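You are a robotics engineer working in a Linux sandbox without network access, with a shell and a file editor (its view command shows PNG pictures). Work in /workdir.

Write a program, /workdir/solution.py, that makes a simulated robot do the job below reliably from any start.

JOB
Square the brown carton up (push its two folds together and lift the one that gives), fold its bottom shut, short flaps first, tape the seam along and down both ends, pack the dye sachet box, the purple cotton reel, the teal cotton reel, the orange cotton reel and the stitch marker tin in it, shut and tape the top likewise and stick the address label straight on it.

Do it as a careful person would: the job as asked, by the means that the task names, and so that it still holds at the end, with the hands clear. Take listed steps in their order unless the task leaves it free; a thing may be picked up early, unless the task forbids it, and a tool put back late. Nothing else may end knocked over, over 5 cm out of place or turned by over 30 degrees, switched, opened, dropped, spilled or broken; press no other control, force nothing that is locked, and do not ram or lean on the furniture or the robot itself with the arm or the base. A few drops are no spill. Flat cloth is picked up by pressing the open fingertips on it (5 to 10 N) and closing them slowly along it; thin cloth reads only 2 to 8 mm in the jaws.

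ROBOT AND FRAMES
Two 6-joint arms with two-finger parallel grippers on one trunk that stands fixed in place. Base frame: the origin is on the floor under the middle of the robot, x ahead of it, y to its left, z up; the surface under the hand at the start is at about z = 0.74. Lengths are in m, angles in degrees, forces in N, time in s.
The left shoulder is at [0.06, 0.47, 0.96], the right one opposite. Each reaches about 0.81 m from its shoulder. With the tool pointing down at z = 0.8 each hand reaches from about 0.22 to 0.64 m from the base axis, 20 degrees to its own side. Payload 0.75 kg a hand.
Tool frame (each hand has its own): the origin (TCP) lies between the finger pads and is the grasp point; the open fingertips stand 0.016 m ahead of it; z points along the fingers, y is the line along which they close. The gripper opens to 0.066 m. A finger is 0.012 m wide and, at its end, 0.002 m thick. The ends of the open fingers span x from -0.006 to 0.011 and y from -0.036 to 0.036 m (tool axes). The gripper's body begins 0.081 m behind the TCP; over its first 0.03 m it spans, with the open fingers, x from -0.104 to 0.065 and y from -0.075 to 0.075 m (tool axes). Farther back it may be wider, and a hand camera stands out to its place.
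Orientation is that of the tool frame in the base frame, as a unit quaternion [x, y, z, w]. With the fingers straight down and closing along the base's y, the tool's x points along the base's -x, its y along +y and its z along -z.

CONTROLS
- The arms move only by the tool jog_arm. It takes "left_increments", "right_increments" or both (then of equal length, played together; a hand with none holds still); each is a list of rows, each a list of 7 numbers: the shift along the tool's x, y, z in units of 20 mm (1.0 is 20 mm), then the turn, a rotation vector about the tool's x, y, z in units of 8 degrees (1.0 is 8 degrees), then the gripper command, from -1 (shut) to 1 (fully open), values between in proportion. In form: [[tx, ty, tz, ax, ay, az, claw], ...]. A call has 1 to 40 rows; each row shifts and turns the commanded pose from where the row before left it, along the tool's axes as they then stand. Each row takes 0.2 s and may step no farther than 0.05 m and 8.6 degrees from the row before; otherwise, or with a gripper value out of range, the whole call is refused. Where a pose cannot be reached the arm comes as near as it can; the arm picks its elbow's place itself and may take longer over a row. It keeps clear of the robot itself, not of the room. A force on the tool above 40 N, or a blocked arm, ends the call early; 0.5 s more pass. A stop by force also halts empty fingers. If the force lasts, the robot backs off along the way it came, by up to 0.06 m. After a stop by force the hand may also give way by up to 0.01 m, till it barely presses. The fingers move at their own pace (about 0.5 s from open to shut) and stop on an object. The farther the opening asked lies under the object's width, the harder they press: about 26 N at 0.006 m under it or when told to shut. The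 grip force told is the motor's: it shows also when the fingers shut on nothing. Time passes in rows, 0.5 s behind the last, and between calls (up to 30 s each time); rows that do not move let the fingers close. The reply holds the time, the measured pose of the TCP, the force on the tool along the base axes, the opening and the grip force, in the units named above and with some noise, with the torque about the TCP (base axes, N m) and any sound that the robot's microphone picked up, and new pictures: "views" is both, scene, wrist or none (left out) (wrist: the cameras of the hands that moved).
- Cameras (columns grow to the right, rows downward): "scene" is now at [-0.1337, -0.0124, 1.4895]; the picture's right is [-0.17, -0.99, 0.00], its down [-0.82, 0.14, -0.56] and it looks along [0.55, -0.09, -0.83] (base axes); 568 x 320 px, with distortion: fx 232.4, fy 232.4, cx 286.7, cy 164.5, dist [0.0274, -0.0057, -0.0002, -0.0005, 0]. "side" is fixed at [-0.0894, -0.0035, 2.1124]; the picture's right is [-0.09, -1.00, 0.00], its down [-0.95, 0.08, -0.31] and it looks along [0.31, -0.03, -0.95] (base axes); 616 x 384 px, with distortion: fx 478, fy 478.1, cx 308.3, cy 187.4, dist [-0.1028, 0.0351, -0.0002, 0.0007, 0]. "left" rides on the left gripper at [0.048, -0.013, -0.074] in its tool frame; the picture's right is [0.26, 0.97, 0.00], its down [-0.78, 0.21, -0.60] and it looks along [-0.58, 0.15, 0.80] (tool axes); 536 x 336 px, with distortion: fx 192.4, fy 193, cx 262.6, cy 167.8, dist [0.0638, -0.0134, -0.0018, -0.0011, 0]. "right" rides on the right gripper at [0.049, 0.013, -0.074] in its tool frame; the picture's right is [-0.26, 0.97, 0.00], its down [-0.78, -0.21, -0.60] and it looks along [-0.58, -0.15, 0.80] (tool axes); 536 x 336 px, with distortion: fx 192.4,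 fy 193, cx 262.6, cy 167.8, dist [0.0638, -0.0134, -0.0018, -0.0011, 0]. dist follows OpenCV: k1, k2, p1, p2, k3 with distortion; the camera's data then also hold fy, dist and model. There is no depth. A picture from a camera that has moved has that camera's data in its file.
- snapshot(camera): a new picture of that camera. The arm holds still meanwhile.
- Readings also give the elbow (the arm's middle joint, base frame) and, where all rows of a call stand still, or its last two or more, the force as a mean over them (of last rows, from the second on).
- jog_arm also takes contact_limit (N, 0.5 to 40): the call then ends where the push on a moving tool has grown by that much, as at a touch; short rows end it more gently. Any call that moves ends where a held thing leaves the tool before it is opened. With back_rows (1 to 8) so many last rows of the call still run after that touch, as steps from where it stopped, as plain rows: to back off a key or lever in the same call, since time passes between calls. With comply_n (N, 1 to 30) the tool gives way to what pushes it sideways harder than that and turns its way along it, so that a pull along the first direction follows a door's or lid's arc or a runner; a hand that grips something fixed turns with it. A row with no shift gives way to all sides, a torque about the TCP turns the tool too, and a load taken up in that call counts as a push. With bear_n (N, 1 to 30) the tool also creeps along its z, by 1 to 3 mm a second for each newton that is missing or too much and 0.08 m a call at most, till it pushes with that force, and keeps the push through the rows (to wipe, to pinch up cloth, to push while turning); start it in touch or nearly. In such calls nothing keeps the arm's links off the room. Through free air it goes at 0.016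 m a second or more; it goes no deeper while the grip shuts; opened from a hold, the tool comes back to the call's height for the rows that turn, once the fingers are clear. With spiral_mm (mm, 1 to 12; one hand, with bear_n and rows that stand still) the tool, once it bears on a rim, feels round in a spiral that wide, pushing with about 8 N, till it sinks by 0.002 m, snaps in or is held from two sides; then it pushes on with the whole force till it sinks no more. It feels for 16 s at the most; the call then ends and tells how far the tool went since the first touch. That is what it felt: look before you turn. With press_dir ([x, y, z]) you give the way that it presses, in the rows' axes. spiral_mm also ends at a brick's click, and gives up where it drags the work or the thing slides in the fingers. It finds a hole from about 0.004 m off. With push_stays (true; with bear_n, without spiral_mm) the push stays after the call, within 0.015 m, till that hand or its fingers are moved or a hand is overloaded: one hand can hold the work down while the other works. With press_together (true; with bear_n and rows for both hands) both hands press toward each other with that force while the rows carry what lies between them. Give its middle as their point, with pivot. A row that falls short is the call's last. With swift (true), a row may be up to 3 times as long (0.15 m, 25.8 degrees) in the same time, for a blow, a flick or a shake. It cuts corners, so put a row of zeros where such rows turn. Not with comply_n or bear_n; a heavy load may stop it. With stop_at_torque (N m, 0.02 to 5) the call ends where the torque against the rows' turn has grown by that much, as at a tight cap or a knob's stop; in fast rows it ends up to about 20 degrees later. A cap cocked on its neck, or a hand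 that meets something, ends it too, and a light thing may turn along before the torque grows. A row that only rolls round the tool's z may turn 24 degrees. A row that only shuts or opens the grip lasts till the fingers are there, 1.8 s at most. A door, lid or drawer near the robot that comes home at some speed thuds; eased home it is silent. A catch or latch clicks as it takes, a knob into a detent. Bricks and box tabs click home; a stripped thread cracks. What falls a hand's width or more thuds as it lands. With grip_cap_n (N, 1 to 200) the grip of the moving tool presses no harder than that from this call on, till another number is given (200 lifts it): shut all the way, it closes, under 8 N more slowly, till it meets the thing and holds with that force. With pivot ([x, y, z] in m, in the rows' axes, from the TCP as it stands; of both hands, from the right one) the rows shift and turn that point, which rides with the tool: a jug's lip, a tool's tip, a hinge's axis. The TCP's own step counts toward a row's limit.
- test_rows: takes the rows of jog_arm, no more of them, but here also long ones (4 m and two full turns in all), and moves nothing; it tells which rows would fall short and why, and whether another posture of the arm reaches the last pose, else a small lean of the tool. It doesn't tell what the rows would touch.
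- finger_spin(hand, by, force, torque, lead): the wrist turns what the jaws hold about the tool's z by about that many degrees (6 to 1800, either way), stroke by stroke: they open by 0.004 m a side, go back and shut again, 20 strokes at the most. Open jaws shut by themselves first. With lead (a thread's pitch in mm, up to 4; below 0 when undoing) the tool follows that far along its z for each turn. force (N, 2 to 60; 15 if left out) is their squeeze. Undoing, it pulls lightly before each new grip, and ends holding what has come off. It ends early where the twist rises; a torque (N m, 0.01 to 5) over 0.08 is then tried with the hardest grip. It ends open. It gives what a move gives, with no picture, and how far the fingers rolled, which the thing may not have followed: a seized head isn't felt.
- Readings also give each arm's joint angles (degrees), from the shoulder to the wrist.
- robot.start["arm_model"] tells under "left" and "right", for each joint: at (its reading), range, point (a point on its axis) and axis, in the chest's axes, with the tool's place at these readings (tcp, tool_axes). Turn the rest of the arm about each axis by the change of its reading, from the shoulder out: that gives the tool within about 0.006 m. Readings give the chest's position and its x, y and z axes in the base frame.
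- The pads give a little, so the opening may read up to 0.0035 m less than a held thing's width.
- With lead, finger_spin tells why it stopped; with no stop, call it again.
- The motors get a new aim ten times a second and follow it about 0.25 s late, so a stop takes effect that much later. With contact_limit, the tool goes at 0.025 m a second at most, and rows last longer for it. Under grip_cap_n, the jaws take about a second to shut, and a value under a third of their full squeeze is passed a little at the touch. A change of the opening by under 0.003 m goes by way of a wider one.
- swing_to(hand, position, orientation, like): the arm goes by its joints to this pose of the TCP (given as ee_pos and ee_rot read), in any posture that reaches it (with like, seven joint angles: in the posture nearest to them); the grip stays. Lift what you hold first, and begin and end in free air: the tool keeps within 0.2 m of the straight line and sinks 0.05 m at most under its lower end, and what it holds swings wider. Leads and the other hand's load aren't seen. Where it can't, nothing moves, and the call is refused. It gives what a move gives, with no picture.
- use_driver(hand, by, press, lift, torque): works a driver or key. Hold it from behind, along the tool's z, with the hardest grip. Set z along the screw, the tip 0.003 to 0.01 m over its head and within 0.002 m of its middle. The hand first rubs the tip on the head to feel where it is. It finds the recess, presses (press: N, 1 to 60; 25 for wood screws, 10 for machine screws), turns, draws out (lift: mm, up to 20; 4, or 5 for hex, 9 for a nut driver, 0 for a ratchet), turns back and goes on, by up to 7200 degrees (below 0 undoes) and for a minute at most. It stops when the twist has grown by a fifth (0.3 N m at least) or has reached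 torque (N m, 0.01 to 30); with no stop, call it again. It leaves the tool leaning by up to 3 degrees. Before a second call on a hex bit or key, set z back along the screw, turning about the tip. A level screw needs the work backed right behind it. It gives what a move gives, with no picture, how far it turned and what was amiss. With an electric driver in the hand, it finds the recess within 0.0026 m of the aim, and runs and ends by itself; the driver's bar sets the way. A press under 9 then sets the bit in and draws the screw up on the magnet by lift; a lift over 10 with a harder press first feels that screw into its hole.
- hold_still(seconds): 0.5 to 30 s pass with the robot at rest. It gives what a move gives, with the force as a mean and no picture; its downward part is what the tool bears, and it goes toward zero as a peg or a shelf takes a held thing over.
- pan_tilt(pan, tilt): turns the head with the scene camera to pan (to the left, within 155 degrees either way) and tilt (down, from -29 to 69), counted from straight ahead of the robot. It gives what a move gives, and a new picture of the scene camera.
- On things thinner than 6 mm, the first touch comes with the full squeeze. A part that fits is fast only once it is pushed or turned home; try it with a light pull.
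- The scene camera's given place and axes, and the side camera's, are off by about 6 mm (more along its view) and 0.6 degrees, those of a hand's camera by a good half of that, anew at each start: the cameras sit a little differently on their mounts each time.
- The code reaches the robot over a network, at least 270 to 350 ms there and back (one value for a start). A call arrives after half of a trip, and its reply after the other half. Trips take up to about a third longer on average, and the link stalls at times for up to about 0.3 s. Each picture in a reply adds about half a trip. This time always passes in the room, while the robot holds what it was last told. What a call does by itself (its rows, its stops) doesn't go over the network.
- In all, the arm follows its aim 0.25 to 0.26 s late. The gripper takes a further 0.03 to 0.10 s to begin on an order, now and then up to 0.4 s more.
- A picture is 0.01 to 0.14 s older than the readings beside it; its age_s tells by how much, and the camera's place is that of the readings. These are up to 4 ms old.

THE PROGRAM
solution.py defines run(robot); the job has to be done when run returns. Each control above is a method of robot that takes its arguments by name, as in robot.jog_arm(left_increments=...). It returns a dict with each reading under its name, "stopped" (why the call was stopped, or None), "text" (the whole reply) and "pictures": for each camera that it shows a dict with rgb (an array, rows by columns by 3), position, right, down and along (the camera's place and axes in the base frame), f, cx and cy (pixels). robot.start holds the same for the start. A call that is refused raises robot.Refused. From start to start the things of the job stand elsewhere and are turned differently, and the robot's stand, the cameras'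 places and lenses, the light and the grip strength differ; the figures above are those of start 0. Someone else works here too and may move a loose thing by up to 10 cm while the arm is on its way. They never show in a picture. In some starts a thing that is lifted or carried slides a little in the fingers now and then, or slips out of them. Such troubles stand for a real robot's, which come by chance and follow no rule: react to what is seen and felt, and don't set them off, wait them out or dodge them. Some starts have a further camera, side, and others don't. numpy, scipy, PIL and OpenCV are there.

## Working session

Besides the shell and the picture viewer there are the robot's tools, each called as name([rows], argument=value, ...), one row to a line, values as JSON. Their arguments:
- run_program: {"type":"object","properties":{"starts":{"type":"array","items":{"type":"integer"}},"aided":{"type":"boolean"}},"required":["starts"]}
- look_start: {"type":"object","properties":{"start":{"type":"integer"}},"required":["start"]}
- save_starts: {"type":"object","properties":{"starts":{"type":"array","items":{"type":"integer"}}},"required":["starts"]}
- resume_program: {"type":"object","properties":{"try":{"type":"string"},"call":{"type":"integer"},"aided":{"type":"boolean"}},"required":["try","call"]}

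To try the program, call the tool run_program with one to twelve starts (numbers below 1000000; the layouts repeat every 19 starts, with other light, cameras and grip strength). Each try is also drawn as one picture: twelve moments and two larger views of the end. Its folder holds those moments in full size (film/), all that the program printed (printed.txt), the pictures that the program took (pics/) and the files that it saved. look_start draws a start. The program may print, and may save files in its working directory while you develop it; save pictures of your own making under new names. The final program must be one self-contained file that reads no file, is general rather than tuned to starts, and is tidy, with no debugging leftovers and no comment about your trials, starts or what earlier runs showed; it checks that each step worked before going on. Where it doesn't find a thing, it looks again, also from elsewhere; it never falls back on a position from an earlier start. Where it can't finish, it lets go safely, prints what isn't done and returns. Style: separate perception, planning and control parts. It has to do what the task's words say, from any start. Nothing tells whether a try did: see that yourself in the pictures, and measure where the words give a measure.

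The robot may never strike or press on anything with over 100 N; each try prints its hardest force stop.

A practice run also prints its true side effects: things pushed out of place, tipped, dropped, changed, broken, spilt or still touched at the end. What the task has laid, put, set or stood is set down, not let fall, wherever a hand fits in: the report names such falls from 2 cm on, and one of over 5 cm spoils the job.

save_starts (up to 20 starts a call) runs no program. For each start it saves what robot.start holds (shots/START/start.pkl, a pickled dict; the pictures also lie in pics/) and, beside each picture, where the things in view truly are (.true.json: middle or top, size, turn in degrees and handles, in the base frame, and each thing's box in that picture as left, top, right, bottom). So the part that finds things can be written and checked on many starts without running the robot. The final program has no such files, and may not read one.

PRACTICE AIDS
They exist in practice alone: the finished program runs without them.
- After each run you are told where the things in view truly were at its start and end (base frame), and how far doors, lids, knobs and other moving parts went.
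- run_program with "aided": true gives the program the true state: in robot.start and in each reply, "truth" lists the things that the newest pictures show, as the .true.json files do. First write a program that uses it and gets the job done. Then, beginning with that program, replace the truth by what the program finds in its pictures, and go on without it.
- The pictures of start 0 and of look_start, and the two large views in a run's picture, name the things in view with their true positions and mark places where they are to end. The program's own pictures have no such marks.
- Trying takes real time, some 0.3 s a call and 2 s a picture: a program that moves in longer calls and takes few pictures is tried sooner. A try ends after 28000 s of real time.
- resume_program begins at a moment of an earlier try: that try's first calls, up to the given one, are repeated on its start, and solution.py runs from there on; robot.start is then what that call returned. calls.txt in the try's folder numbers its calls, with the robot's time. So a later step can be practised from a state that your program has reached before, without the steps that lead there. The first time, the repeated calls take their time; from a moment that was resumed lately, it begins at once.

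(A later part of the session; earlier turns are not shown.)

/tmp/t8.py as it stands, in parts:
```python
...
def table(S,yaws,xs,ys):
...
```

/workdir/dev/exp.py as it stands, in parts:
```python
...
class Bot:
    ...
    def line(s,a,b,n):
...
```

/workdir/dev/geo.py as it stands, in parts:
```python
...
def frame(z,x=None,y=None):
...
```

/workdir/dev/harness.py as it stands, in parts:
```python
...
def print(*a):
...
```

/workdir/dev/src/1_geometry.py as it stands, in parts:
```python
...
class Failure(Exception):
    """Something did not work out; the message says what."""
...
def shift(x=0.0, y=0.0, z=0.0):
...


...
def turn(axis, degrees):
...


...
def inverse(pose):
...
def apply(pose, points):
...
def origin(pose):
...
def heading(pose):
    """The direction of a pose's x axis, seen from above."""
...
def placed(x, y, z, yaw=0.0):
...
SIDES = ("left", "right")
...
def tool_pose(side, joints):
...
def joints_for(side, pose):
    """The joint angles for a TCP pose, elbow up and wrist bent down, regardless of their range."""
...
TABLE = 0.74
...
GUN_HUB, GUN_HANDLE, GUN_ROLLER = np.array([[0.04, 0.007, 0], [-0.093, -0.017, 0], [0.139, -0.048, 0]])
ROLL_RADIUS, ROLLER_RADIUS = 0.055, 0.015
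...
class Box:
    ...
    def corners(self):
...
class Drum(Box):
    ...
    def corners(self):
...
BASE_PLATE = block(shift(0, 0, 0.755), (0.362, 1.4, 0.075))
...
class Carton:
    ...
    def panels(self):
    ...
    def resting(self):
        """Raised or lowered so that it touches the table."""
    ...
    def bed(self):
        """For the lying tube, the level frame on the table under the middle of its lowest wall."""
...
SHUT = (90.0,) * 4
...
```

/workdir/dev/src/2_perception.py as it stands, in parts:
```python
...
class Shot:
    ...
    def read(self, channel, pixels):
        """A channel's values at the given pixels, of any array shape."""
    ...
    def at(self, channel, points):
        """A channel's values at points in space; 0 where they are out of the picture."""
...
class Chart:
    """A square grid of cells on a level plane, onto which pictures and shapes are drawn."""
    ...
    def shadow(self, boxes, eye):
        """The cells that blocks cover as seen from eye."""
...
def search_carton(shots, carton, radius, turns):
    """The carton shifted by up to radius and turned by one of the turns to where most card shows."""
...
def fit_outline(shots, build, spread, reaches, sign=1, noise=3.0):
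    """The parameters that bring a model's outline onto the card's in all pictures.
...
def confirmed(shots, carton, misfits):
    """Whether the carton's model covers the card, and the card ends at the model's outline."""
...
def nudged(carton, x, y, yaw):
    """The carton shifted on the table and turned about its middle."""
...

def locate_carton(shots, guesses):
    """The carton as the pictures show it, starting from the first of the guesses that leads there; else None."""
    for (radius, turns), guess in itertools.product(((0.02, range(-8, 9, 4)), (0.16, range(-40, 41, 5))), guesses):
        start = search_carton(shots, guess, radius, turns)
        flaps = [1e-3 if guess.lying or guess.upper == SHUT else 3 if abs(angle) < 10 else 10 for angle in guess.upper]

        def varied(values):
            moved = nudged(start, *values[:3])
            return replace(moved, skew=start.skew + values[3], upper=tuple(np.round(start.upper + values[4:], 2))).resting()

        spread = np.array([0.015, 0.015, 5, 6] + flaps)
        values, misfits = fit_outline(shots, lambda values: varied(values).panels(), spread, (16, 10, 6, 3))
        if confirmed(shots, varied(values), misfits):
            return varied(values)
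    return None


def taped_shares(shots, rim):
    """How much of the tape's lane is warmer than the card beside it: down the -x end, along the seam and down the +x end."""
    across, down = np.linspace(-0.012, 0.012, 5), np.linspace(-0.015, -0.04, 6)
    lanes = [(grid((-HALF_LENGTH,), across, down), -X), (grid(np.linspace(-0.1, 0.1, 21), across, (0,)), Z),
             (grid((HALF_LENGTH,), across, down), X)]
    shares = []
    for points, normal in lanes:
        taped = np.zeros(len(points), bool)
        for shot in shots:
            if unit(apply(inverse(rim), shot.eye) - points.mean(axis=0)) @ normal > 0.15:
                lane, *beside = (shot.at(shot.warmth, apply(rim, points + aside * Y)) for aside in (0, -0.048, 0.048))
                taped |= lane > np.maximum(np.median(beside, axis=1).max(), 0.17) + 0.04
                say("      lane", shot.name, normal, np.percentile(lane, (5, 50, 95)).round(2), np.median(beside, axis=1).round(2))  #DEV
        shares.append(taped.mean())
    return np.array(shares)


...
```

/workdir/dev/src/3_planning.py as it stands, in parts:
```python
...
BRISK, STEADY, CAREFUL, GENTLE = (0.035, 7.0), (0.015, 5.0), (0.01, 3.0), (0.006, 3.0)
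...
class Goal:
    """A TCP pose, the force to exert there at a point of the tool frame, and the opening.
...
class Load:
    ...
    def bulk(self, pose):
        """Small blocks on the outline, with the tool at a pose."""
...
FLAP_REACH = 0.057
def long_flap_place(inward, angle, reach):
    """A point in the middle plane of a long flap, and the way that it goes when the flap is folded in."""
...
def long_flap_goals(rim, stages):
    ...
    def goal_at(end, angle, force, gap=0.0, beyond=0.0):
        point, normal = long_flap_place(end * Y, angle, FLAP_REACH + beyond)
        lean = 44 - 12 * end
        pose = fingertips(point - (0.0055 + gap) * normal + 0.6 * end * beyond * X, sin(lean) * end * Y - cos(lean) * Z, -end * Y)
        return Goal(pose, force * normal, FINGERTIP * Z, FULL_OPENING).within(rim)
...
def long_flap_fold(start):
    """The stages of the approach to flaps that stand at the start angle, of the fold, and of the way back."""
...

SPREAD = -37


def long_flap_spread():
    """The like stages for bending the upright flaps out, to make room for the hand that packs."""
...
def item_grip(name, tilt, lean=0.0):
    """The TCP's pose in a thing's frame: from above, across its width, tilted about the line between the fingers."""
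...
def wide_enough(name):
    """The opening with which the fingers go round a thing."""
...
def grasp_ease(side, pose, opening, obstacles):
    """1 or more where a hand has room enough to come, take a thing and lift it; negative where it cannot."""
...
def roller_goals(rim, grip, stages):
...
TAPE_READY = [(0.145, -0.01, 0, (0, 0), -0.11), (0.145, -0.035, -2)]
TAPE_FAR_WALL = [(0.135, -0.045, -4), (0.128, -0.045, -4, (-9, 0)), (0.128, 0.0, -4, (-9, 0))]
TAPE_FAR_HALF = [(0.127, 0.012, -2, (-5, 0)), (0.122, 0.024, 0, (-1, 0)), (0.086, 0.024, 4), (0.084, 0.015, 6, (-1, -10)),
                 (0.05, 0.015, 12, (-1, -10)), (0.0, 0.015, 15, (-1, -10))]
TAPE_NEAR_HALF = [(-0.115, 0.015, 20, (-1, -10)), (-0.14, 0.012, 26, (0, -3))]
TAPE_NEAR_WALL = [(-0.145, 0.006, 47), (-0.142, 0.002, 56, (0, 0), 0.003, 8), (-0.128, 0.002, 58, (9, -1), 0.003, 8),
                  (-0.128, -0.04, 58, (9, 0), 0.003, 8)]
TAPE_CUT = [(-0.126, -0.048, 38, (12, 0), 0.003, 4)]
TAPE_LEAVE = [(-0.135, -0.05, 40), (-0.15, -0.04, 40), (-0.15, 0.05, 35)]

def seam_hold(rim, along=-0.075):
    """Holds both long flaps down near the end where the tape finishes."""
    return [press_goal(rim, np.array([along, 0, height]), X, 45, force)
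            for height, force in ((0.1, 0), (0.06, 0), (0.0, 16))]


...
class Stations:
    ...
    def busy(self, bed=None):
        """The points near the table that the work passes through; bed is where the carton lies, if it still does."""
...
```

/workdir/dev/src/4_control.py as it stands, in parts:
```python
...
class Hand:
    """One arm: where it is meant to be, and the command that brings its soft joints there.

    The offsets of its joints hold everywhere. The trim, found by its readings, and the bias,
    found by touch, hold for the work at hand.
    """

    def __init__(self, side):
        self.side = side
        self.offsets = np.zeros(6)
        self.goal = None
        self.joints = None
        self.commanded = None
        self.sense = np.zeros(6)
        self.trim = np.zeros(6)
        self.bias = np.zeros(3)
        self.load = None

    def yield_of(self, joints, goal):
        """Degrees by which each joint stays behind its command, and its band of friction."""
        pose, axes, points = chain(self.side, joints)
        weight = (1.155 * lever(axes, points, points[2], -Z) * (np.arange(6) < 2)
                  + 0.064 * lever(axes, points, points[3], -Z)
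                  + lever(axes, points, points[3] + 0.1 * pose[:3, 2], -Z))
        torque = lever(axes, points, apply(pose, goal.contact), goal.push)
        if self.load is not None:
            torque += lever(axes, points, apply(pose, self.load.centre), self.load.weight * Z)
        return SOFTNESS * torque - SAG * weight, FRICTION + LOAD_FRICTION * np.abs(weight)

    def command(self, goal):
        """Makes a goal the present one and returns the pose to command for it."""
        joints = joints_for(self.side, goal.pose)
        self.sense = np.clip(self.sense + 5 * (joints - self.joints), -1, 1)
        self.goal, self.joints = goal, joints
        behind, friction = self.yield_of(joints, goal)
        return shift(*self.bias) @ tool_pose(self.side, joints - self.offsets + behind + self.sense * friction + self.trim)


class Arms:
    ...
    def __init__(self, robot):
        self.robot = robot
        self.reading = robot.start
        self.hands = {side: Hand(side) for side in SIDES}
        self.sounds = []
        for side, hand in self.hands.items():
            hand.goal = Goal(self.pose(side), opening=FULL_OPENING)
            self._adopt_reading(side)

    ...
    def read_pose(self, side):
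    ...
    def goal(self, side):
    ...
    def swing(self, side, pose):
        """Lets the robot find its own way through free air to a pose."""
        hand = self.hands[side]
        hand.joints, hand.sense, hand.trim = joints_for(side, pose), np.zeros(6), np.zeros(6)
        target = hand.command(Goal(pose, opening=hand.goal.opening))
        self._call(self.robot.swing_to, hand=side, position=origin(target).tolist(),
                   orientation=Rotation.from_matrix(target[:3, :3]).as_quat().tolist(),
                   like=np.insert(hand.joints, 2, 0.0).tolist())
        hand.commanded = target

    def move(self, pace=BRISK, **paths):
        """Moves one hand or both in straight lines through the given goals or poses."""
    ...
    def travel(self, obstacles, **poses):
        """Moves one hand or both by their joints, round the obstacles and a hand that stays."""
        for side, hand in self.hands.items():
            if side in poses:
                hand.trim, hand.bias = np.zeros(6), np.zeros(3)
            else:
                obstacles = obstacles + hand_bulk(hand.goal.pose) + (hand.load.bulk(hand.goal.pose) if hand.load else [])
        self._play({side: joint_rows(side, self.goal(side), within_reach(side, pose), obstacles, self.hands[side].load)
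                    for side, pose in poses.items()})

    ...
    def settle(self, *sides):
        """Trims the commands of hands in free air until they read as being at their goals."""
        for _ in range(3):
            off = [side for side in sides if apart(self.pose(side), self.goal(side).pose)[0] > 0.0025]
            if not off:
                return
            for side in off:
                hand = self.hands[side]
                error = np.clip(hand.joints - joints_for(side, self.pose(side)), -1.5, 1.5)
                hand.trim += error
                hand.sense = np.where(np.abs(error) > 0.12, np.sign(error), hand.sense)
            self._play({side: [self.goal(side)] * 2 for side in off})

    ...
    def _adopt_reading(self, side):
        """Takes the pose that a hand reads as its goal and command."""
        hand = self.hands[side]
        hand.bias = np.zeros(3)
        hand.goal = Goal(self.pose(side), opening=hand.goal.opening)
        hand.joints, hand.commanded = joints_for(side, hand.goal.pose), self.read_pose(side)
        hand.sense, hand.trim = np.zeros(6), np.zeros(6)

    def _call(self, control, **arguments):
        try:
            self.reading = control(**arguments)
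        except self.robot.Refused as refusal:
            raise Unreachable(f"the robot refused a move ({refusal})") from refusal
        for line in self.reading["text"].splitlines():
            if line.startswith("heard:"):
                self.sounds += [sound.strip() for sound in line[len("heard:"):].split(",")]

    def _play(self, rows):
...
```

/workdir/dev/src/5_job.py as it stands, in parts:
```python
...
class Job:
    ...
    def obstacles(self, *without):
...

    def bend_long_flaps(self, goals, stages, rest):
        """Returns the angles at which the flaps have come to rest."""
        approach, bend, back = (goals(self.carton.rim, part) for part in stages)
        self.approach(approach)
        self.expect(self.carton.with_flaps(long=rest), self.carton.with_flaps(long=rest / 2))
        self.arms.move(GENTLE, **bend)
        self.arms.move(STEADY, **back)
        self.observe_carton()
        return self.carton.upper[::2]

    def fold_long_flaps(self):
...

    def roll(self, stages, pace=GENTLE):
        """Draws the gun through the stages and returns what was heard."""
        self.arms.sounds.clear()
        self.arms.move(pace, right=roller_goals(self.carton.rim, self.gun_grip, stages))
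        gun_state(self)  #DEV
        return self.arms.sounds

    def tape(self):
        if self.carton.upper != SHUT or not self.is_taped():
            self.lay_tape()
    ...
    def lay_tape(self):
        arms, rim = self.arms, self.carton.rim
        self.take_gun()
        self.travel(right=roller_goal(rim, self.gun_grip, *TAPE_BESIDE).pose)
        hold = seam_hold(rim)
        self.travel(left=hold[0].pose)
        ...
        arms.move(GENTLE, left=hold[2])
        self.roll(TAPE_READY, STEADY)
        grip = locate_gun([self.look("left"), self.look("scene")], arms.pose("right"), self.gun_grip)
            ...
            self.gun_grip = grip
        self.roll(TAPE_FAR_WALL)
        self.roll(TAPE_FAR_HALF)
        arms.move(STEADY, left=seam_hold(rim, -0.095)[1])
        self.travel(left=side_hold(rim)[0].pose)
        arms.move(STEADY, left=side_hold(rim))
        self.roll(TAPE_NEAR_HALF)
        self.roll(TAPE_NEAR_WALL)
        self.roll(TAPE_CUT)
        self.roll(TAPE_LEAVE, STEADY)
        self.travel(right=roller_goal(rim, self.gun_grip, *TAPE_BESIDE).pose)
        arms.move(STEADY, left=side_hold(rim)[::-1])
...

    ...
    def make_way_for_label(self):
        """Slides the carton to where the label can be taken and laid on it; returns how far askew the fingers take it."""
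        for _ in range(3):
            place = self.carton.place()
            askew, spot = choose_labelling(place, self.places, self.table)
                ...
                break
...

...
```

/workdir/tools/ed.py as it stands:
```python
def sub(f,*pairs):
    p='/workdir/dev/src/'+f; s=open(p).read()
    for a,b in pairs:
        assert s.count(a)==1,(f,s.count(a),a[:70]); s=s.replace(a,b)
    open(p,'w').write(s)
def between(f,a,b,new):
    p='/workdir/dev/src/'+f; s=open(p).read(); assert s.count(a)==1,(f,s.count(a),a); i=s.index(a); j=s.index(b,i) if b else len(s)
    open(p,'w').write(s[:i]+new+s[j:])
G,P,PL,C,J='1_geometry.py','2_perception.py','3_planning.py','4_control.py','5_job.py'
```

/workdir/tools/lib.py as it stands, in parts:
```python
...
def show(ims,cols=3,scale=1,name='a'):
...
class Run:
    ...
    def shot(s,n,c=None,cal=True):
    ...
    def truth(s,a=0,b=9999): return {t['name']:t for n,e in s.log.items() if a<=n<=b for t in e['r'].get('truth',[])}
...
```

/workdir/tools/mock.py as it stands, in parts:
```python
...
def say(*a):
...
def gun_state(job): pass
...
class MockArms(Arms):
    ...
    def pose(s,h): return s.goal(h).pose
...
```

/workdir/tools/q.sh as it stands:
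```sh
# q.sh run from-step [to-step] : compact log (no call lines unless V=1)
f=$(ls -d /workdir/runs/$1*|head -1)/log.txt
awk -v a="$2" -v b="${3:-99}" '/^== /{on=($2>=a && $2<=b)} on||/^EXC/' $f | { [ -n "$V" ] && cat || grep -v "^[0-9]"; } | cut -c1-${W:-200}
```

```bash
cd /workdir; cp -r dev/src dev/src_old8; python3 - <<'EOF'
exec(open('tools/ed.py').read())
# settle
sub(C,("""        self.sense = np.zeros(6)
        self.trim = np.zeros(6)
        self.bias = np.zeros(3)
        self.load = None
""","""        self.load = None
        self.sense = np.zeros(6)
        self.trim, self.friction_trim, self.bias = np.zeros(6), np.zeros(6), np.zeros(3)

    def forget_trims(self):
        self.trim, self.friction_trim, self.bias = np.zeros(6), np.zeros(6), np.zeros(3)

    def trim_by(self, error, reversed_before):
        \"\"\"Makes up for an error of the joints, and returns which of them go back for it.

        A joint that goes back twice in a row has less friction than was made up for.
        \"\"\"
        sense = np.where(np.abs(error) > 0.12, np.sign(error), self.sense)
        reverses = np.abs(sense - self.sense) > 1
        overshoot = error / 2 * (reverses & reversed_before)
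        self.trim += error - overshoot
        self.friction_trim -= np.abs(overshoot)
        self.sense = sense
        return reverses
"""),
("The offsets of its joints hold everywhere. The trim, found by its readings,","The offsets of its joints hold everywhere. The trims, found by its readings,"),
("""        return shift(*self.bias) @ tool_pose(self.side, joints - self.offsets + behind + self.sense * friction + self.trim)""",
"""        ahead = behind + self.trim + self.sense * np.maximum(friction + self.friction_trim, 0)
        return shift(*self.bias) @ tool_pose(self.side, joints - self.offsets + ahead)"""),
("""        hand.joints, hand.sense, hand.trim = joints_for(side, pose), np.zeros(6), np.zeros(6)
""","""        hand.joints, hand.sense = joints_for(side, pose), np.zeros(6)
        hand.forget_trims()
"""),
("                hand.trim, hand.bias = np.zeros(6), np.zeros(3)\n            else:","                hand.forget_trims()\n            else:"),
("""        for _ in range(3):
            off =""","""        reverses = dict.fromkeys(sides, False)
        for _ in range(3):
            off ="""),
("""                error = np.clip(hand.joints - joints_for(side, self.pose(side)), -1.5, 1.5)
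                hand.trim += error
                hand.sense = np.where(np.abs(error) > 0.12, np.sign(error), hand.sense)
""","""                reverses[side] = hand.trim_by(np.clip(hand.joints - joints_for(side, self.pose(side)), -1.5, 1.5), reverses[side])
"""),
("""        hand.bias = np.zeros(3)
        hand.goal = Goal(self.pose(side), opening=hand.goal.opening)
        hand.joints, hand.commanded = joints_for(side, hand.goal.pose), self.read_pose(side)
        hand.sense, hand.trim = np.zeros(6), np.zeros(6)
""","""        hand.forget_trims()
        hand.goal = Goal(self.pose(side), opening=hand.goal.opening)
        hand.joints, hand.sense, hand.commanded = joints_for(side, hand.goal.pose), np.zeros(6), self.read_pose(side)
"""))
# flap scan
between(P,"def locate_carton(","def taped_shares",'''def with_flaps_seen(shots, carton):
    """The carton with a long flap at another angle, where it covers clearly more of the card in the pictures."""
    chart = Chart(origin(carton.pose), 0.3, 0.003)
    cards = [shot.at(shot.card, chart.points) for shot in shots]

    def covered(model):
        return sum(np.sum(card * chart.shadow(model.panels(), shot.eye)) for card, shot in zip(cards, shots))

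    for index in () if carton.lying else (0, 2):
        best = max((replace(carton, upper=(*carton.upper[:index], angle, *carton.upper[index + 1:])) for angle in range(-60, 91, 6)), key=covered)
        if covered(best) > covered(carton) + 1500:
            say("      flap seen", index, best.upper[index], round(covered(best) - covered(carton)))  #DEV
            carton = best
    return carton


def fit_carton(shots, start):
    """The carton with its place, skew and flaps fitted to the pictures, and the misfits."""
    def varied(values):
        moved = nudged(start, *values[:3])
        return replace(moved, skew=start.skew + values[3], upper=tuple(np.round(start.upper + values[4:], 2))).resting()

    flaps = [1e-3 if start.lying or start.upper == SHUT else 3 if abs(angle) < 10 else 10 for angle in start.upper]
    values, misfits = fit_outline(shots, lambda values: varied(values).panels(), np.array([0.015, 0.015, 5, 6] + flaps), (16, 10, 6, 3))
    return varied(values), misfits


def locate_carton(shots, guesses):
    """The carton as the pictures show it, starting from the first of the guesses that leads there; else None."""
    for (radius, turns), guess in itertools.product(((0.02, range(-8, 9, 4)), (0.16, range(-40, 41, 5))), guesses):
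        carton, misfits = fit_carton(shots, search_carton(shots, guess, radius, turns))
        seen = with_flaps_seen(shots, carton)
        if seen is not carton:
            carton, misfits = fit_carton(shots, seen)
        if confirmed(shots, carton, misfits):
            return carton
    return None


''')
EOF
grep -n "^ITEMS\|^REEL\|^TURNS" -A1 dev/src/1_geometry.py; grep -n "def search_carton" -A16 dev/src/2_perception.py; grep -n "long_flap_fold\|long_flap_goals\|long_flap_spread" dev/src/*.py tools/mock.py
```

```text
217:REEL, TIN = (0.049, 0.049, 0.042), (0.049, 0.049, 0.026)
218:ITEMS = {"dye sachet box": (0.075, 0.04, 0.03), "purple cotton reel": REEL, "teal cotton reel": REEL,
219-         "orange cotton reel": REEL, "stitch marker tin": TIN}
322:def search_carton(shots, carton, radius, turns):
323-    """The carton shifted by up to radius and turned by one of the turns to where most card shows."""
324-    motion, _ = search_blocks(shots, [shot.card for shot in shots], carton.panels(), origin(carton.pose), radius, turns, 0.005)
325-    return replace(carton, pose=motion @ carton.pose)
326-
327-
328-def toppled(shot, name, place):
329-    """The place of a reel that lies on its side, with x along or across its axis; None for a thing that stands."""
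330-    hue = shot.hues.get(name.split()[0])
331-    if hue is None or shot.at(hue, apply(place, grid((-0.008, 0, 0.008), (-0.008, 0, 0.008), (REEL[2],)))).mean() < 0.6:
332-        return None
333-    lying = Drum(place @ shift(z=REEL[0] / 2) @ turn(Y, 90), np.array(REEL) / 2)
334-    motion, _ = search_blocks([shot], [2 * np.maximum(hue, shot.hues["white"]) - 1], [lying], origin(lying.pose), 0.012, range(0, 180, 6), 0.001)
335-    return motion @ place
336-
337-
338-# ---- Fitting a model of blocks to the outline of the card ----------------------------
dev/src/3_planning.py:349:def long_flap_goals(rim, stages):
dev/src/3_planning.py:377:def long_flap_fold(start):
dev/src/3_planning.py:387:def long_flap_spread():
dev/src/3_planning.py:735:                    spreading_goals(upright.rim, sum(long_flap_spread(), [])), *slots,
dev/src/3_planning.py:743:    works = [short_flap_goals(short_flap_carry(rim, rim)[1]), long_flap_goals(rim, sum(long_flap_fold(0 if bottom_up else SPREAD), [])),
dev/src/5_job.py:443:        if min(self.bend_long_flaps(long_flap_goals, long_flap_fold(min(self.carton.upper[::2])), 46)) < 32:
dev/src/5_job.py:447:        if max(self.bend_long_flaps(spreading_goals, long_flap_spread(), SPREAD)) > -25:
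```

```bash
cd /workdir; python3 - <<'EOF'
exec(open('tools/ed.py').read())
sub(PL,("""        point, normal = long_flap_place(end * Y, angle, FLAP_REACH + beyond)
        lean""","""        point, normal = long_flap_place(end * Y, angle, FLAP_REACH + 0.002 * end + beyond)
        lean"""),
("(0.122, 0.024, 0, (-1, 0)), (0.086, 0.024, 4)","(0.122, 0.027, 0, (-1, 0)), (0.086, 0.027, 4)"),
("""[(-0.145, 0.006, 47), (-0.142, 0.002, 56, (0, 0), 0.003, 8), (-0.128, 0.002, 58, (9, -1), 0.003, 8),""",
 """[(-0.145, 0.003, 47), (-0.142, -0.005, 56, (0, 0), 0.003, 8), (-0.128, -0.005, 58, (9, -1), 0.003, 8),"""),
("""def seam_hold(rim,""",'''def near_wall_rim(rim, roller):
    """The rim's frame for the way down the near wall, corrected by the height at which the roller was felt to bear on the top.

    From too high the roller climbs back onto the top; from too low it leaves the wall's upper edge bare.
    """
    return shift(z=np.clip(1.5 * (roller[2] - ROLLER_RADIUS - 0.003), -0.009, 0.009)) @ rim


def seam_hold(rim,'''))
sub(J,("""    def bend_long_flaps(self, goals, stages, rest):
        \"\"\"Returns the angles at which the flaps have come to rest.\"\"\"
        approach, bend, back = (goals(self.carton.rim, part) for part in stages)
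""","""    def bend_long_flaps(self, goals, stages, rest):
        \"\"\"Takes each hand through its stages, and returns the angles at which the flaps have come to rest.\"\"\"
        approach, bend, back = ({side: goals(self.carton.rim, stages[side][part])[side] for side in SIDES} for part in range(3))
"""),
("""        if min(self.bend_long_flaps(long_flap_goals, long_flap_fold(min(self.carton.upper[::2])), 46)) < 32:
""","""        angles = dict(zip(("right", "left"), self.carton.upper[::2]))
        stages = {side: long_flap_fold(max(angles[side] - 12, min(angles.values()))) for side in SIDES}
        if min(self.bend_long_flaps(long_flap_goals, stages, 46)) < FOLDED:
"""),
("spreading_goals, long_flap_spread(), SPREAD","spreading_goals, dict.fromkeys(SIDES, long_flap_spread()), SPREAD"),
("""    def roll(self, stages, pace=GENTLE):
        \"\"\"Draws the gun through the stages and returns what was heard.\"\"\"
        self.arms.sounds.clear()
        self.arms.move(pace, right=roller_goals(self.carton.rim, self.gun_grip, stages))
        gun_state(self)  #DEV
        return self.arms.sounds

    def tape(self):
""","""    def roll(self, rim, stages, pace=GENTLE):
        \"\"\"Draws the gun through the stages, and returns where its roller has got to in the rim's frame.\"\"\"
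        self.arms.sounds.clear()  #DEV
        self.arms.move(pace, right=roller_goals(rim, self.gun_grip, stages))
        gun_state(self)  #DEV
        return apply(inverse(rim) @ self.arms.pose("right") @ inverse(self.gun_grip), GUN_ROLLER)

    def tape(self):
        if min(self.carton.upper[::2]) < FOLDED:
            self.fold_long_flaps()
"""),
("self.roll(TAPE_READY, STEADY)","self.roll(rim, TAPE_READY, STEADY)"),
("""        self.roll(TAPE_FAR_WALL)
        self.roll(TAPE_FAR_HALF)
""","""        self.roll(rim, TAPE_FAR_WALL)
        roller = self.roll(rim, TAPE_FAR_HALF)
        if abs(roller[0]) > 0.03:
            raise Failure("the tape gun has caught on the carton")
"""),
("""        self.roll(TAPE_NEAR_HALF)
        self.roll(TAPE_NEAR_WALL)
        self.roll(TAPE_CUT)
        self.roll(TAPE_LEAVE, STEADY)
""","""        self.roll(rim, TAPE_NEAR_HALF)
        self.roll(near_wall_rim(rim, roller), TAPE_NEAR_WALL)
        self.roll(rim, TAPE_CUT)
        self.roll(rim, TAPE_LEAVE, STEADY)
"""))
sub(PL,("SPREAD = -37\n","FOLDED, SPREAD = 32, -37\n"))
sub(C,("        self.sounds = []\n","        self.sounds = []  #DEV\n"),
("""        for line in self.reading["text"].splitlines():
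            if line.startswith("heard:"):
                self.sounds += [sound.strip() for sound in line[len("heard:"):].split(",")]
""","""        for line in self.reading["text"].splitlines():  #DEV
            if line.startswith("heard:"):  #DEV
                self.sounds += [sound.strip() for sound in line[len("heard:"):].split(",")]  #DEV
"""))
EOF
grep -n "sounds" dev/src/*.py tools/mock.py | grep -v DEV
W=220 tools/q.sh 115_start252 0 2 | grep -v "lane\|confirm in\|before \|None 0\|TRUE" | head -60;  W=220 tools/q.sh 115_start256 6 8 | grep -v "lane\|confirm in\|before \|None 0\|TRUE" | head -30
```

```text
tools/mock.py:13:        s.hands={h:Hand(h) for h in SIDES}; s.sounds=[]; s.rows=0; s.worst={}; s.robot=s; s.last={}
== 0 look round (call 0)
    leaflet ([0.517, -0.32], 0) 0.84
    address label ([0.456, 0.109], 26) 0.8
    tape gun ([0.448, -0.669], 20) 0.85
    purple cotton reel ([0.225, -0.071], 0) 0.9
    teal cotton reel ([0.422, -0.073], 0) 0.77
    orange cotton reel ([0.327, -0.034], 0) 0.85
    dye sachet box ([0.29, 0.182], -92) 0.69
    stitch marker tin ([0.348, 0.084], 0) 0.87
   stations (array([ 0.2773, -0.263 ]), -82) (array([ 0.325, -0.21 ]), -90) (array([ 0.3 , -0.01]), -90) (array([ 0.33 , -0.095]), -42) (array([ 0.345, -0.065]), -42)
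== 1 square the carton and stand it on its top (call 43)
   pick purple cotton reel 0 2.5 left
    purple cotton reel ([0.227, -0.07], 0) 0.9
    purple cotton reel ([0.228, -0.07], 0) 0.78
    purple cotton reel ([0.397, 0.217], 0) 0.98
   pick teal cotton reel -24 2.1 left
    teal cotton reel ([0.424, -0.073], 0) 0.84
    teal cotton reel ([0.424, -0.073], 0) 0.8
    teal cotton reel ([0.574, 0.202], 0) 0.83
   pick orange cotton reel 0 2.2 left
    orange cotton reel ([0.328, -0.034], 0) 0.91
    orange cotton reel ([0.328, -0.033], 0) 0.87
    orange cotton reel ([0.472, 0.234], 0) 0.88
   carton [ 0.2871 -0.3372  0.7459] -82.7 2.2 [0. 0. 0. 0.]
      touch r 0.9
   carton [ 0.3286 -0.285   0.7458] -85.0 2.1 [0. 0. 0. 0.]
      touch r -2.4
   carton [ 0.3233 -0.2835  0.7458] -91.5 2.1 [0. 0. 0. 0.]
      touch l 1.7 r -1.0
   carton [ 0.3261 -0.2165  0.8174] -91.6 82.5 [0. 0. 0. 0.]
      slack 0 -2.3
PRINT Trying again: the carton is not to be seen as it should be.
   @ erect:2485 turn_over:2479 observe_carton:2292
PRINT Trying again: the carton is not to be seen as it should be.
   @ take_stock:2222 observe_carton:2292
   carton [ 0.3057 -0.0116  0.8665] -93.2 93.3 [ 0. -2. -4.  2.]
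== 2 fold the bottom's short flaps (call 197)
    TEXT stopped in row 17 (right hand): the force on the tool passed its limit at 40 N (the readings are from after the stop); the commanded pose is now the measured one
PRINT Trying again: stopped in row 17 (right hand): the force on the tool passed its limit at 40 N (the readings are from after the stop).
   @ <lambda>:2118 fold_short_flaps:2503 move:1984
   carton [ 0.3267 -0.0371  0.8665] -89.6 90.4 [-4. -2. -4.  2.]
PRINT Trying again: the carton is not where it was.
   @ <lambda>:2118 fold_short_flaps:2502 expect:2275
   carton [ 0.3263 -0.0374  0.8665] -90.8 91.2 [-3. -1. -4.  3.]
PRINT Trying again: the carton is not where it was.
   @ <lambda>:2118 fold_short_flaps:2502 expect:2275
   carton [ 0.3261 -0.0373  0.8665] -90.3 90.8 [-0. -1. -4.  3.]
PRINT Trying again: the carton is not where it was.
   @ <lambda>:2118 fold_short_flaps:2502 expect:2275
   carton [ 0.3258 -0.037   0.8665] -90.5 91.1 [-1.  0. -5.  3.]
PRINT Trying again: the carton is not where it was.
   @ <lambda>:2118 fold_short_flaps:2502 expect:2275
   carton [ 0.3259 -0.0372  0.8665] -90.2 90.8 [ 0.  2. -5.  4.]
EXC Failure the carton is not where it was @ <lambda>:2118 fold_short_flaps:2502 expect:2275
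== 6 open the top wide (call 210)
   carton [ 0.301 -0.008  0.792] -89.5 91.6 [-37.   1. -35.   1.]
== 7 pack the dye sachet box (call 222)
   pick dye sachet box -16 1.4 left
    dye sachet box ([0.259, 0.369], 85) 0.71
    dye sachet box ([0.22, 0.308], 82) 0.66
PRINT Trying again: the dye sachet box is not where it was.
   @ pack:2414 pick:2355 sight:2269
   carton [ 0.3011 -0.007   0.792 ] -90.2 92.8 [-35.   1. -36.   1.]
   pick dye sachet box -16 -2.2 left
PRINT Trying again: the left hand cannot get at the dye sachet box.
   @ pack:2414 pick:2343
   carton [ 0.3011 -0.0071  0.792 ] -90.2 93.0 [-35.   1. -36.   1.]
    dye sachet box ([0.217, 0.287], -90) 0.49
   pick dye sachet box -16 -3.5 left
PRINT Trying again: the left hand cannot get at the dye sachet box.
   @ pack:2414 pick:2343
   carton [ 0.3011 -0.0071  0.792 ] -90.1 92.8 [-35.   1. -36.   1.]
    dye sachet box ([0.217, 0.287], -92) 0.49
   pick dye sachet box -16 -3.1 left
PRINT Trying again: the left hand cannot get at the dye sachet box.
   @ pack:2414 pick:2343
   carton [ 0.3011 -0.0071  0.792 ] -90.2 93.0 [-34.   1. -36.   1.]
    dye sachet box ([0.217, 0.287], -90) 0.47
   pick dye sachet box -16 -3.5 left
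PRINT Trying again: the left hand cannot get at the dye sachet box.
   @ pack:2414 pick:2343
   carton [ 0.3008 -0.0075  0.792 ] -90.2 92.8 [-35.   1. -36.   1.]
    dye sachet box ([0.217, 0.287], -92) 0.5
   pick dye sachet box -16 -3.1 left
```

```bash
cd /workdir; cat > /tmp/b.py <<'EOF'
exec(open('/workdir/tools/lib.py').read())
R=Run('115_start256'); job=R.at(7)
T=R.truth(222,9999); print(T['dye sachet box'])
job.places['dye sachet box']=placed(0.218,0.309,TABLE,82)
print({k:(origin(v)[:2].round(3),round(heading(v))) for k,v in job.places.items()})
name='dye sachet box'; obs=job.obstacles(name)
for xy in ((0.218,0.309),(0.21,0.2),(0.205,0.35)):
  for yaw0 in (82,45,0):
    place=placed(*xy,TABLE,yaw0); print(xy,yaw0)
    for lean in (0,8,-8,14,-14,22,-22):
        print('  ',lean,[round(max(grasp_ease('left',place@turn(Z,y)@item_grip(name,t,lean),wide_enough(name),obs) for y in (0,180)),1) for t in (0,-12,12,-24,24,-35,35)])
EOF
python3 /tmp/b.py
```

```text
{'name': 'dye sachet box', 'centre': [0.218, 0.309, 0.755], 'size': [0.075, 0.04, 0.03], 'yaw': -96.0, 'tilt': 0, 'foot_top_z': [0.74, 0.77]}
{'leaflet': (array([ 0.545, -0.118]), -1), 'address label': (array([0.464, 0.231]), 0), 'purple cotton reel': (array([0.347, 0.231]), 0), 'dye sachet box': (array([0.218, 0.309]), 82), 'stitch marker tin': (array([0.361, 0.394]), 0), 'teal cotton reel': (array([0.445, 0.357]), 0), 'orange cotton reel': (array([0.535, 0.354]), 0), 'tape gun': (array([ 0.372, -0.454]), 10)}
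(0.218, 0.309) 82
   0 [np.float64(-2.9), np.float64(-2.6), np.float64(-2.7), np.float64(-2.4), np.float64(-2.5), np.float64(-2.5), np.float64(-2.2)]
   8 [np.float64(-1.7), np.float64(-1.4), np.float64(-1.8), np.float64(-1.1), np.float64(-2.9), np.float64(-1.2), np.float64(-3.1)]
   -8 [np.float64(-1.8), np.float64(-1.8), np.float64(-1.5), np.float64(-3.0), np.float64(-1.2), np.float64(-3.2), np.float64(-0.9)]
   14 [np.float64(-0.7), np.float64(-0.4), np.float64(-1.2), np.float64(-0.1), np.float64(-1.6), np.float64(-0.3), np.float64(-3.3)]
   -14 [np.float64(-0.8), np.float64(-1.4), np.float64(-0.5), np.float64(-1.7), np.float64(-0.2), np.float64(-1.9), np.float64(-0.1)]
   22 [np.float64(0.8), np.float64(1.1), np.float64(0.5), np.float64(1.4), np.float64(0.2), np.float64(1.5), np.float64(-2.6)]
   -22 [np.float64(0.7), np.float64(0.4), np.float64(1.0), np.float64(0.1), np.float64(1.3), np.float64(-0.2), np.float64(1.4)]
(0.218, 0.309) 45
   0 [np.float64(-2.3), np.float64(-1.4), np.float64(-1.6), np.float64(-0.1), np.float64(-0.7), np.float64(1.4), np.float64(1.0)]
   8 [np.float64(-1.4), np.float64(-0.2), np.float64(-2.6), np.float64(1.4), np.float64(-2.1), np.float64(2.5), np.float64(-0.6)]
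   -8 [np.float64(-2.0), np.float64(-2.8), np.float64(-0.6), np.float64(-1.6), np.float64(0.9), np.float64(-1.3), np.float64(1.8)]
   14 [np.float64(-0.7), np.float64(0.8), np.float64(-2.1), np.float64(2.4), np.float64(-3.1), np.float64(2.8), np.float64(-1.8)]
   -14 [np.float64(-1.3), np.float64(-2.7), np.float64(0.3), np.float64(-3.9), np.float64(1.9), np.float64(-5.6), np.float64(1.2)]
   22 [np.float64(0.3), np.float64(2.0), np.float64(-1.2), np.float64(3.0), np.float64(-3.7), np.float64(3.2), np.float64(-3.2)]
   -22 [np.float64(-0.2), np.float64(-1.8), np.float64(1.4), np.float64(-3.4), np.float64(2.4), np.float64(-4.8), np.float64(1.0)]
(0.218, 0.309) 0
   0 [np.float64(1.9), np.float64(4.3), np.float64(3.3), np.float64(2.5), np.float64(4.9), np.float64(1.5), np.float64(4.2)]
   8 [np.float64(1.9), np.float64(4.0), np.float64(2.7), np.float64(4.8), np.float64(4.6), np.float64(3.2), np.float64(4.3)]
   -8 [np.float64(1.9), np.float64(0.2), np.float64(2.7), np.float64(-1.6), np.float64(4.6), np.float64(-2.4), np.float64(3.3)]
   14 [np.float64(1.7), np.float64(3.8), np.float64(2.0), np.float64(5.1), np.float64(4.1), np.float64(3.2), np.float64(2.5)]
   -14 [np.float64(0.4), np.float64(-2.1), np.float64(2.0), np.float64(-5.1), np.float64(3.2), np.float64(-5.9), np.float64(1.5)]
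   22 [np.float64(1.2), np.float64(3.4), np.float64(1.0), np.float64(4.3), np.float64(3.0), np.float64(1.6), np.float64(0.2)]
   -22 [np.float64(-0.6), np.float64(-1.8), np.float64(1.0), np.float64(-4.6), np.float64(1.8), np.float64(-6.1), np.float64(-0.8)]
(0.21, 0.2) 82
   0 [np.float64(-4.2), np.float64(-4.0), np.float64(-4.1), np.float64(-3.7), np.float64(-3.8), np.float64(-3.5), np.float64(-3.6)]
   8 [np.float64(-3.0), np.float64(-2.7), np.float64(-5.1), np.float64(-2.4), np.float64(-4.9), np.float64(-2.2), np.float64(-4.9)]
   -8 [np.float64(-3.1), np.float64(-3.4), np.float64(-2.8), np.float64(-4.0), np.float64(-2.5), np.float64(-7.1), np.float64(-2.3)]
   14 [np.float64(-3.0), np.float64(-1.7), np.float64(-7.4), np.float64(-1.4), np.float64(-2.8), np.float64(-1.1), np.float64(-5.8)]
   -14 [np.float64(-2.1), np.float64(-1.4), np.float64(-1.8), np.float64(-4.0), np.float64(-1.5), np.float64(-7.9), np.float64(-1.2)]
   22 [np.float64(-1.3), np.float64(-0.2), np.float64(-5.5), np.float64(0.1), np.float64(-0.4), np.float64(0.2), np.float64(-6.5)]
   -22 [np.float64(-0.7), np.float64(-1.0), np.float64(-0.3), np.float64(-0.4), np.float64(-0.0), np.float64(-6.5), np.float64(0.1)]
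(0.21, 0.2) 45
   0 [np.float64(-3.6), np.float64(-2.3), np.float64(-2.9), np.float64(-1.2), np.float64(-1.6), np.float64(0.1), np.float64(-0.4)]
   8 [np.float64(-2.7), np.float64(-1.3), np.float64(-3.9), np.float64(0.0), np.float64(-2.7), np.float64(1.2), np.float64(-2.0)]
   -8 [np.float64(-3.3), np.float64(-3.3), np.float64(-1.9), np.float64(-2.5), np.float64(-0.4), np.float64(-1.5), np.float64(0.7)]
   14 [np.float64(-2.0), np.float64(-0.5), np.float64(-3.4), np.float64(1.1), np.float64(-3.5), np.float64(1.5), np.float64(-3.1)]
   -14 [np.float64(-2.6), np.float64(-3.9), np.float64(-1.1), np.float64(-3.6), np.float64(0.5), np.float64(-3.3), np.float64(1.0)]
   22 [np.float64(-2.4), np.float64(-2.2), np.float64(-4.9), np.float64(1.6), np.float64(-4.9), np.float64(1.2), np.float64(-4.6)]
   -22 [np.float64(-0.0), np.float64(-5.2), np.float64(-0.3), np.float64(-7.7), np.float64(1.1), np.float64(-8.4), np.float64(-0.1)]
(0.21, 0.2) 0
   0 [np.float64(0.6), np.float64(3.0), np.float64(2.1), np.float64(3.0), np.float64(3.0), np.float64(1.9), np.float64(-0.3)]
   8 [np.float64(-0.2), np.float64(-0.2), np.float64(1.9), np.float64(-0.3), np.float64(3.2), np.float64(-1.6), np.float64(-0.9)]
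   -8 [np.float64(0.6), np.float64(2.7), np.float64(-0.2), np.float64(3.2), np.float64(-0.3), np.float64(1.8), np.float64(-1.6)]
   14 [np.float64(-0.3), np.float64(-2.3), np.float64(1.6), np.float64(-1.0), np.float64(2.9), np.float64(-4.8), np.float64(-1.2)]
   -14 [np.float64(0.6), np.float64(1.7), np.float64(-2.3), np.float64(0.9), np.float64(-2.5), np.float64(0.7), np.float64(-4.7)]
   22 [np.float64(-0.6), np.float64(-2.6), np.float64(1.0), np.float64(-5.2), np.float64(2.0), np.float64(-7.6), np.float64(-0.3)]
   -22 [np.float64(-5.1), np.float64(-4.8), np.float64(-5.1), np.float64(-6.1), np.float64(-5.2), np.float64(-6.1), np.float64(-5.8)]
(0.205, 0.35) 82
   0 [np.float64(-4.8), np.float64(-4.3), np.float64(-4.2), np.float64(-4.6), np.float64(-4.5), np.float64(-3.9), np.float64(-5.0)]
   8 [np.float64(-3.7), np.float64(-3.2), np.float64(-0.1), np.float64(-3.1), np.float64(-4.3), np.float64(-3.0), np.float64(-5.3)]
   -8 [np.float64(-3.7), np.float64(-0.1), np.float64(-3.1), np.float64(-4.4), np.float64(-2.8), np.float64(-5.4), np.float64(-3.0)]
   14 [np.float64(-2.8), np.float64(-2.5), np.float64(-3.1), np.float64(-2.2), np.float64(-3.4), np.float64(-1.9), np.float64(-4.0)]
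   -14 [np.float64(-2.9), np.float64(-3.2), np.float64(-2.3), np.float64(-3.5), np.float64(-2.2), np.float64(-4.1), np.float64(-2.0)]
   22 [np.float64(-1.4), np.float64(-1.1), np.float64(-1.7), np.float64(-0.7), np.float64(-1.8), np.float64(-0.7), np.float64(-1.7)]
   -22 [np.float64(-1.5), np.float64(-1.8), np.float64(-1.2), np.float64(-2.1), np.float64(-0.8), np.float64(-2.3), np.float64(-0.8)]
(0.205, 0.35) 45
   0 [np.float64(-4.4), np.float64(-3.2), np.float64(-3.8), np.float64(-1.9), np.float64(-2.4), np.float64(-0.7), np.float64(-1.2)]
   8 [np.float64(-0.7), np.float64(-2.1), np.float64(-4.6), np.float64(-0.7), np.float64(-3.5), np.float64(0.3), np.float64(-2.4)]
   -8 [np.float64(-0.7), np.float64(-4.1), np.float64(-2.7), np.float64(-1.8), np.float64(-1.2), np.float64(-6.0), np.float64(-0.1)]
   14 [np.float64(-2.8), np.float64(-1.3), np.float64(-3.9), np.float64(0.2), np.float64(-4.3), np.float64(0.6), np.float64(-3.3)]
   -14 [np.float64(-3.0), np.float64(-4.0), np.float64(-1.9), np.float64(-5.5), np.float64(-0.3), np.float64(-5.9), np.float64(0.1)]
   22 [np.float64(-1.8), np.float64(-0.2), np.float64(-3.1), np.float64(0.8), np.float64(-4.4), np.float64(1.1), np.float64(-4.7)]
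   -22 [np.float64(-2.2), np.float64(-3.3), np.float64(-0.8), np.float64(-4.8), np.float64(0.3), np.float64(-6.0), np.float64(0.1)]
(0.205, 0.35) 0
   0 [np.float64(-1.1), np.float64(0.5), np.float64(1.3), np.float64(1.3), np.float64(2.7), np.float64(0.4), np.float64(2.3)]
   8 [np.float64(-0.3), np.float64(1.8), np.float64(1.0), np.float64(3.2), np.float64(2.4), np.float64(2.4), np.float64(1.8)]
   -8 [np.float64(-1.1), np.float64(-3.0), np.float64(1.0), np.float64(-4.6), np.float64(2.4), np.float64(-6.5), np.float64(2.4)]
   14 [np.float64(-0.3), np.float64(1.6), np.float64(0.8), np.float64(3.0), np.float64(2.2), np.float64(2.8), np.float64(1.2)]
   -14 [np.float64(-1.1), np.float64(-2.7), np.float64(0.8), np.float64(-5.1), np.float64(2.2), np.float64(-5.9), np.float64(2.1)]
   22 [np.float64(-0.3), np.float64(1.2), np.float64(0.4), np.float64(2.7), np.float64(1.9), np.float64(2.4), np.float64(0.2)]
   -22 [np.float64(-1.1), np.float64(-3.2), np.float64(0.4), np.float64(-1.6), np.float64(1.9), np.float64(-2.3), np.float64(1.7)]
```

```bash
cd /workdir; cat > /tmp/a.py <<'EOF'
exec(open('/workdir/tools/lib.py').read())
R=Run('115_start252'); job=R.at(1)
def plot(job,places,name='a'):
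    im=np.full((700,1100,3),255,np.uint8)
    px=lambda p:(int(550-p[1]*1000),int(800-p[0]*1000))
    def poly(b,col):
        pts=np.array([px(c) for c in b.corners()]); cv2.polylines(im,[cv2.convexHull(pts)],True,col,1)
    for p in job.stations.busy(job.carton.bed() if job.carton.lying else None): cv2.circle(im,px(p),2,(255,170,170),-1)
    poly(job.table,(0,0,255)); poly(BASE_PLATE,(0,0,0)); poly(job.carton.bulk(),(150,100,0))
    for n,p in places.items():
        for b in bulk(n,p): poly(b,(0,130,0))
        cv2.putText(im,n[:4],px(origin(p)),0,0.4,(0,0,0))
    show([im],1,0.8,name)
P=dict(job.places)
P['purple cotton reel']=placed(0.397,0.217,TABLE,0);P['teal cotton reel']=placed(0.574,0.202,TABLE,0);P['orange cotton reel']=placed(0.472,0.234,TABLE,0)
plot(job,P); print(job.table.corners().min(0),job.table.corners().max(0))
EOF
python3 /tmp/a.py
```

```text
[ 0.23  -0.895  0.74 ] [0.8   0.265 0.74 ]
```

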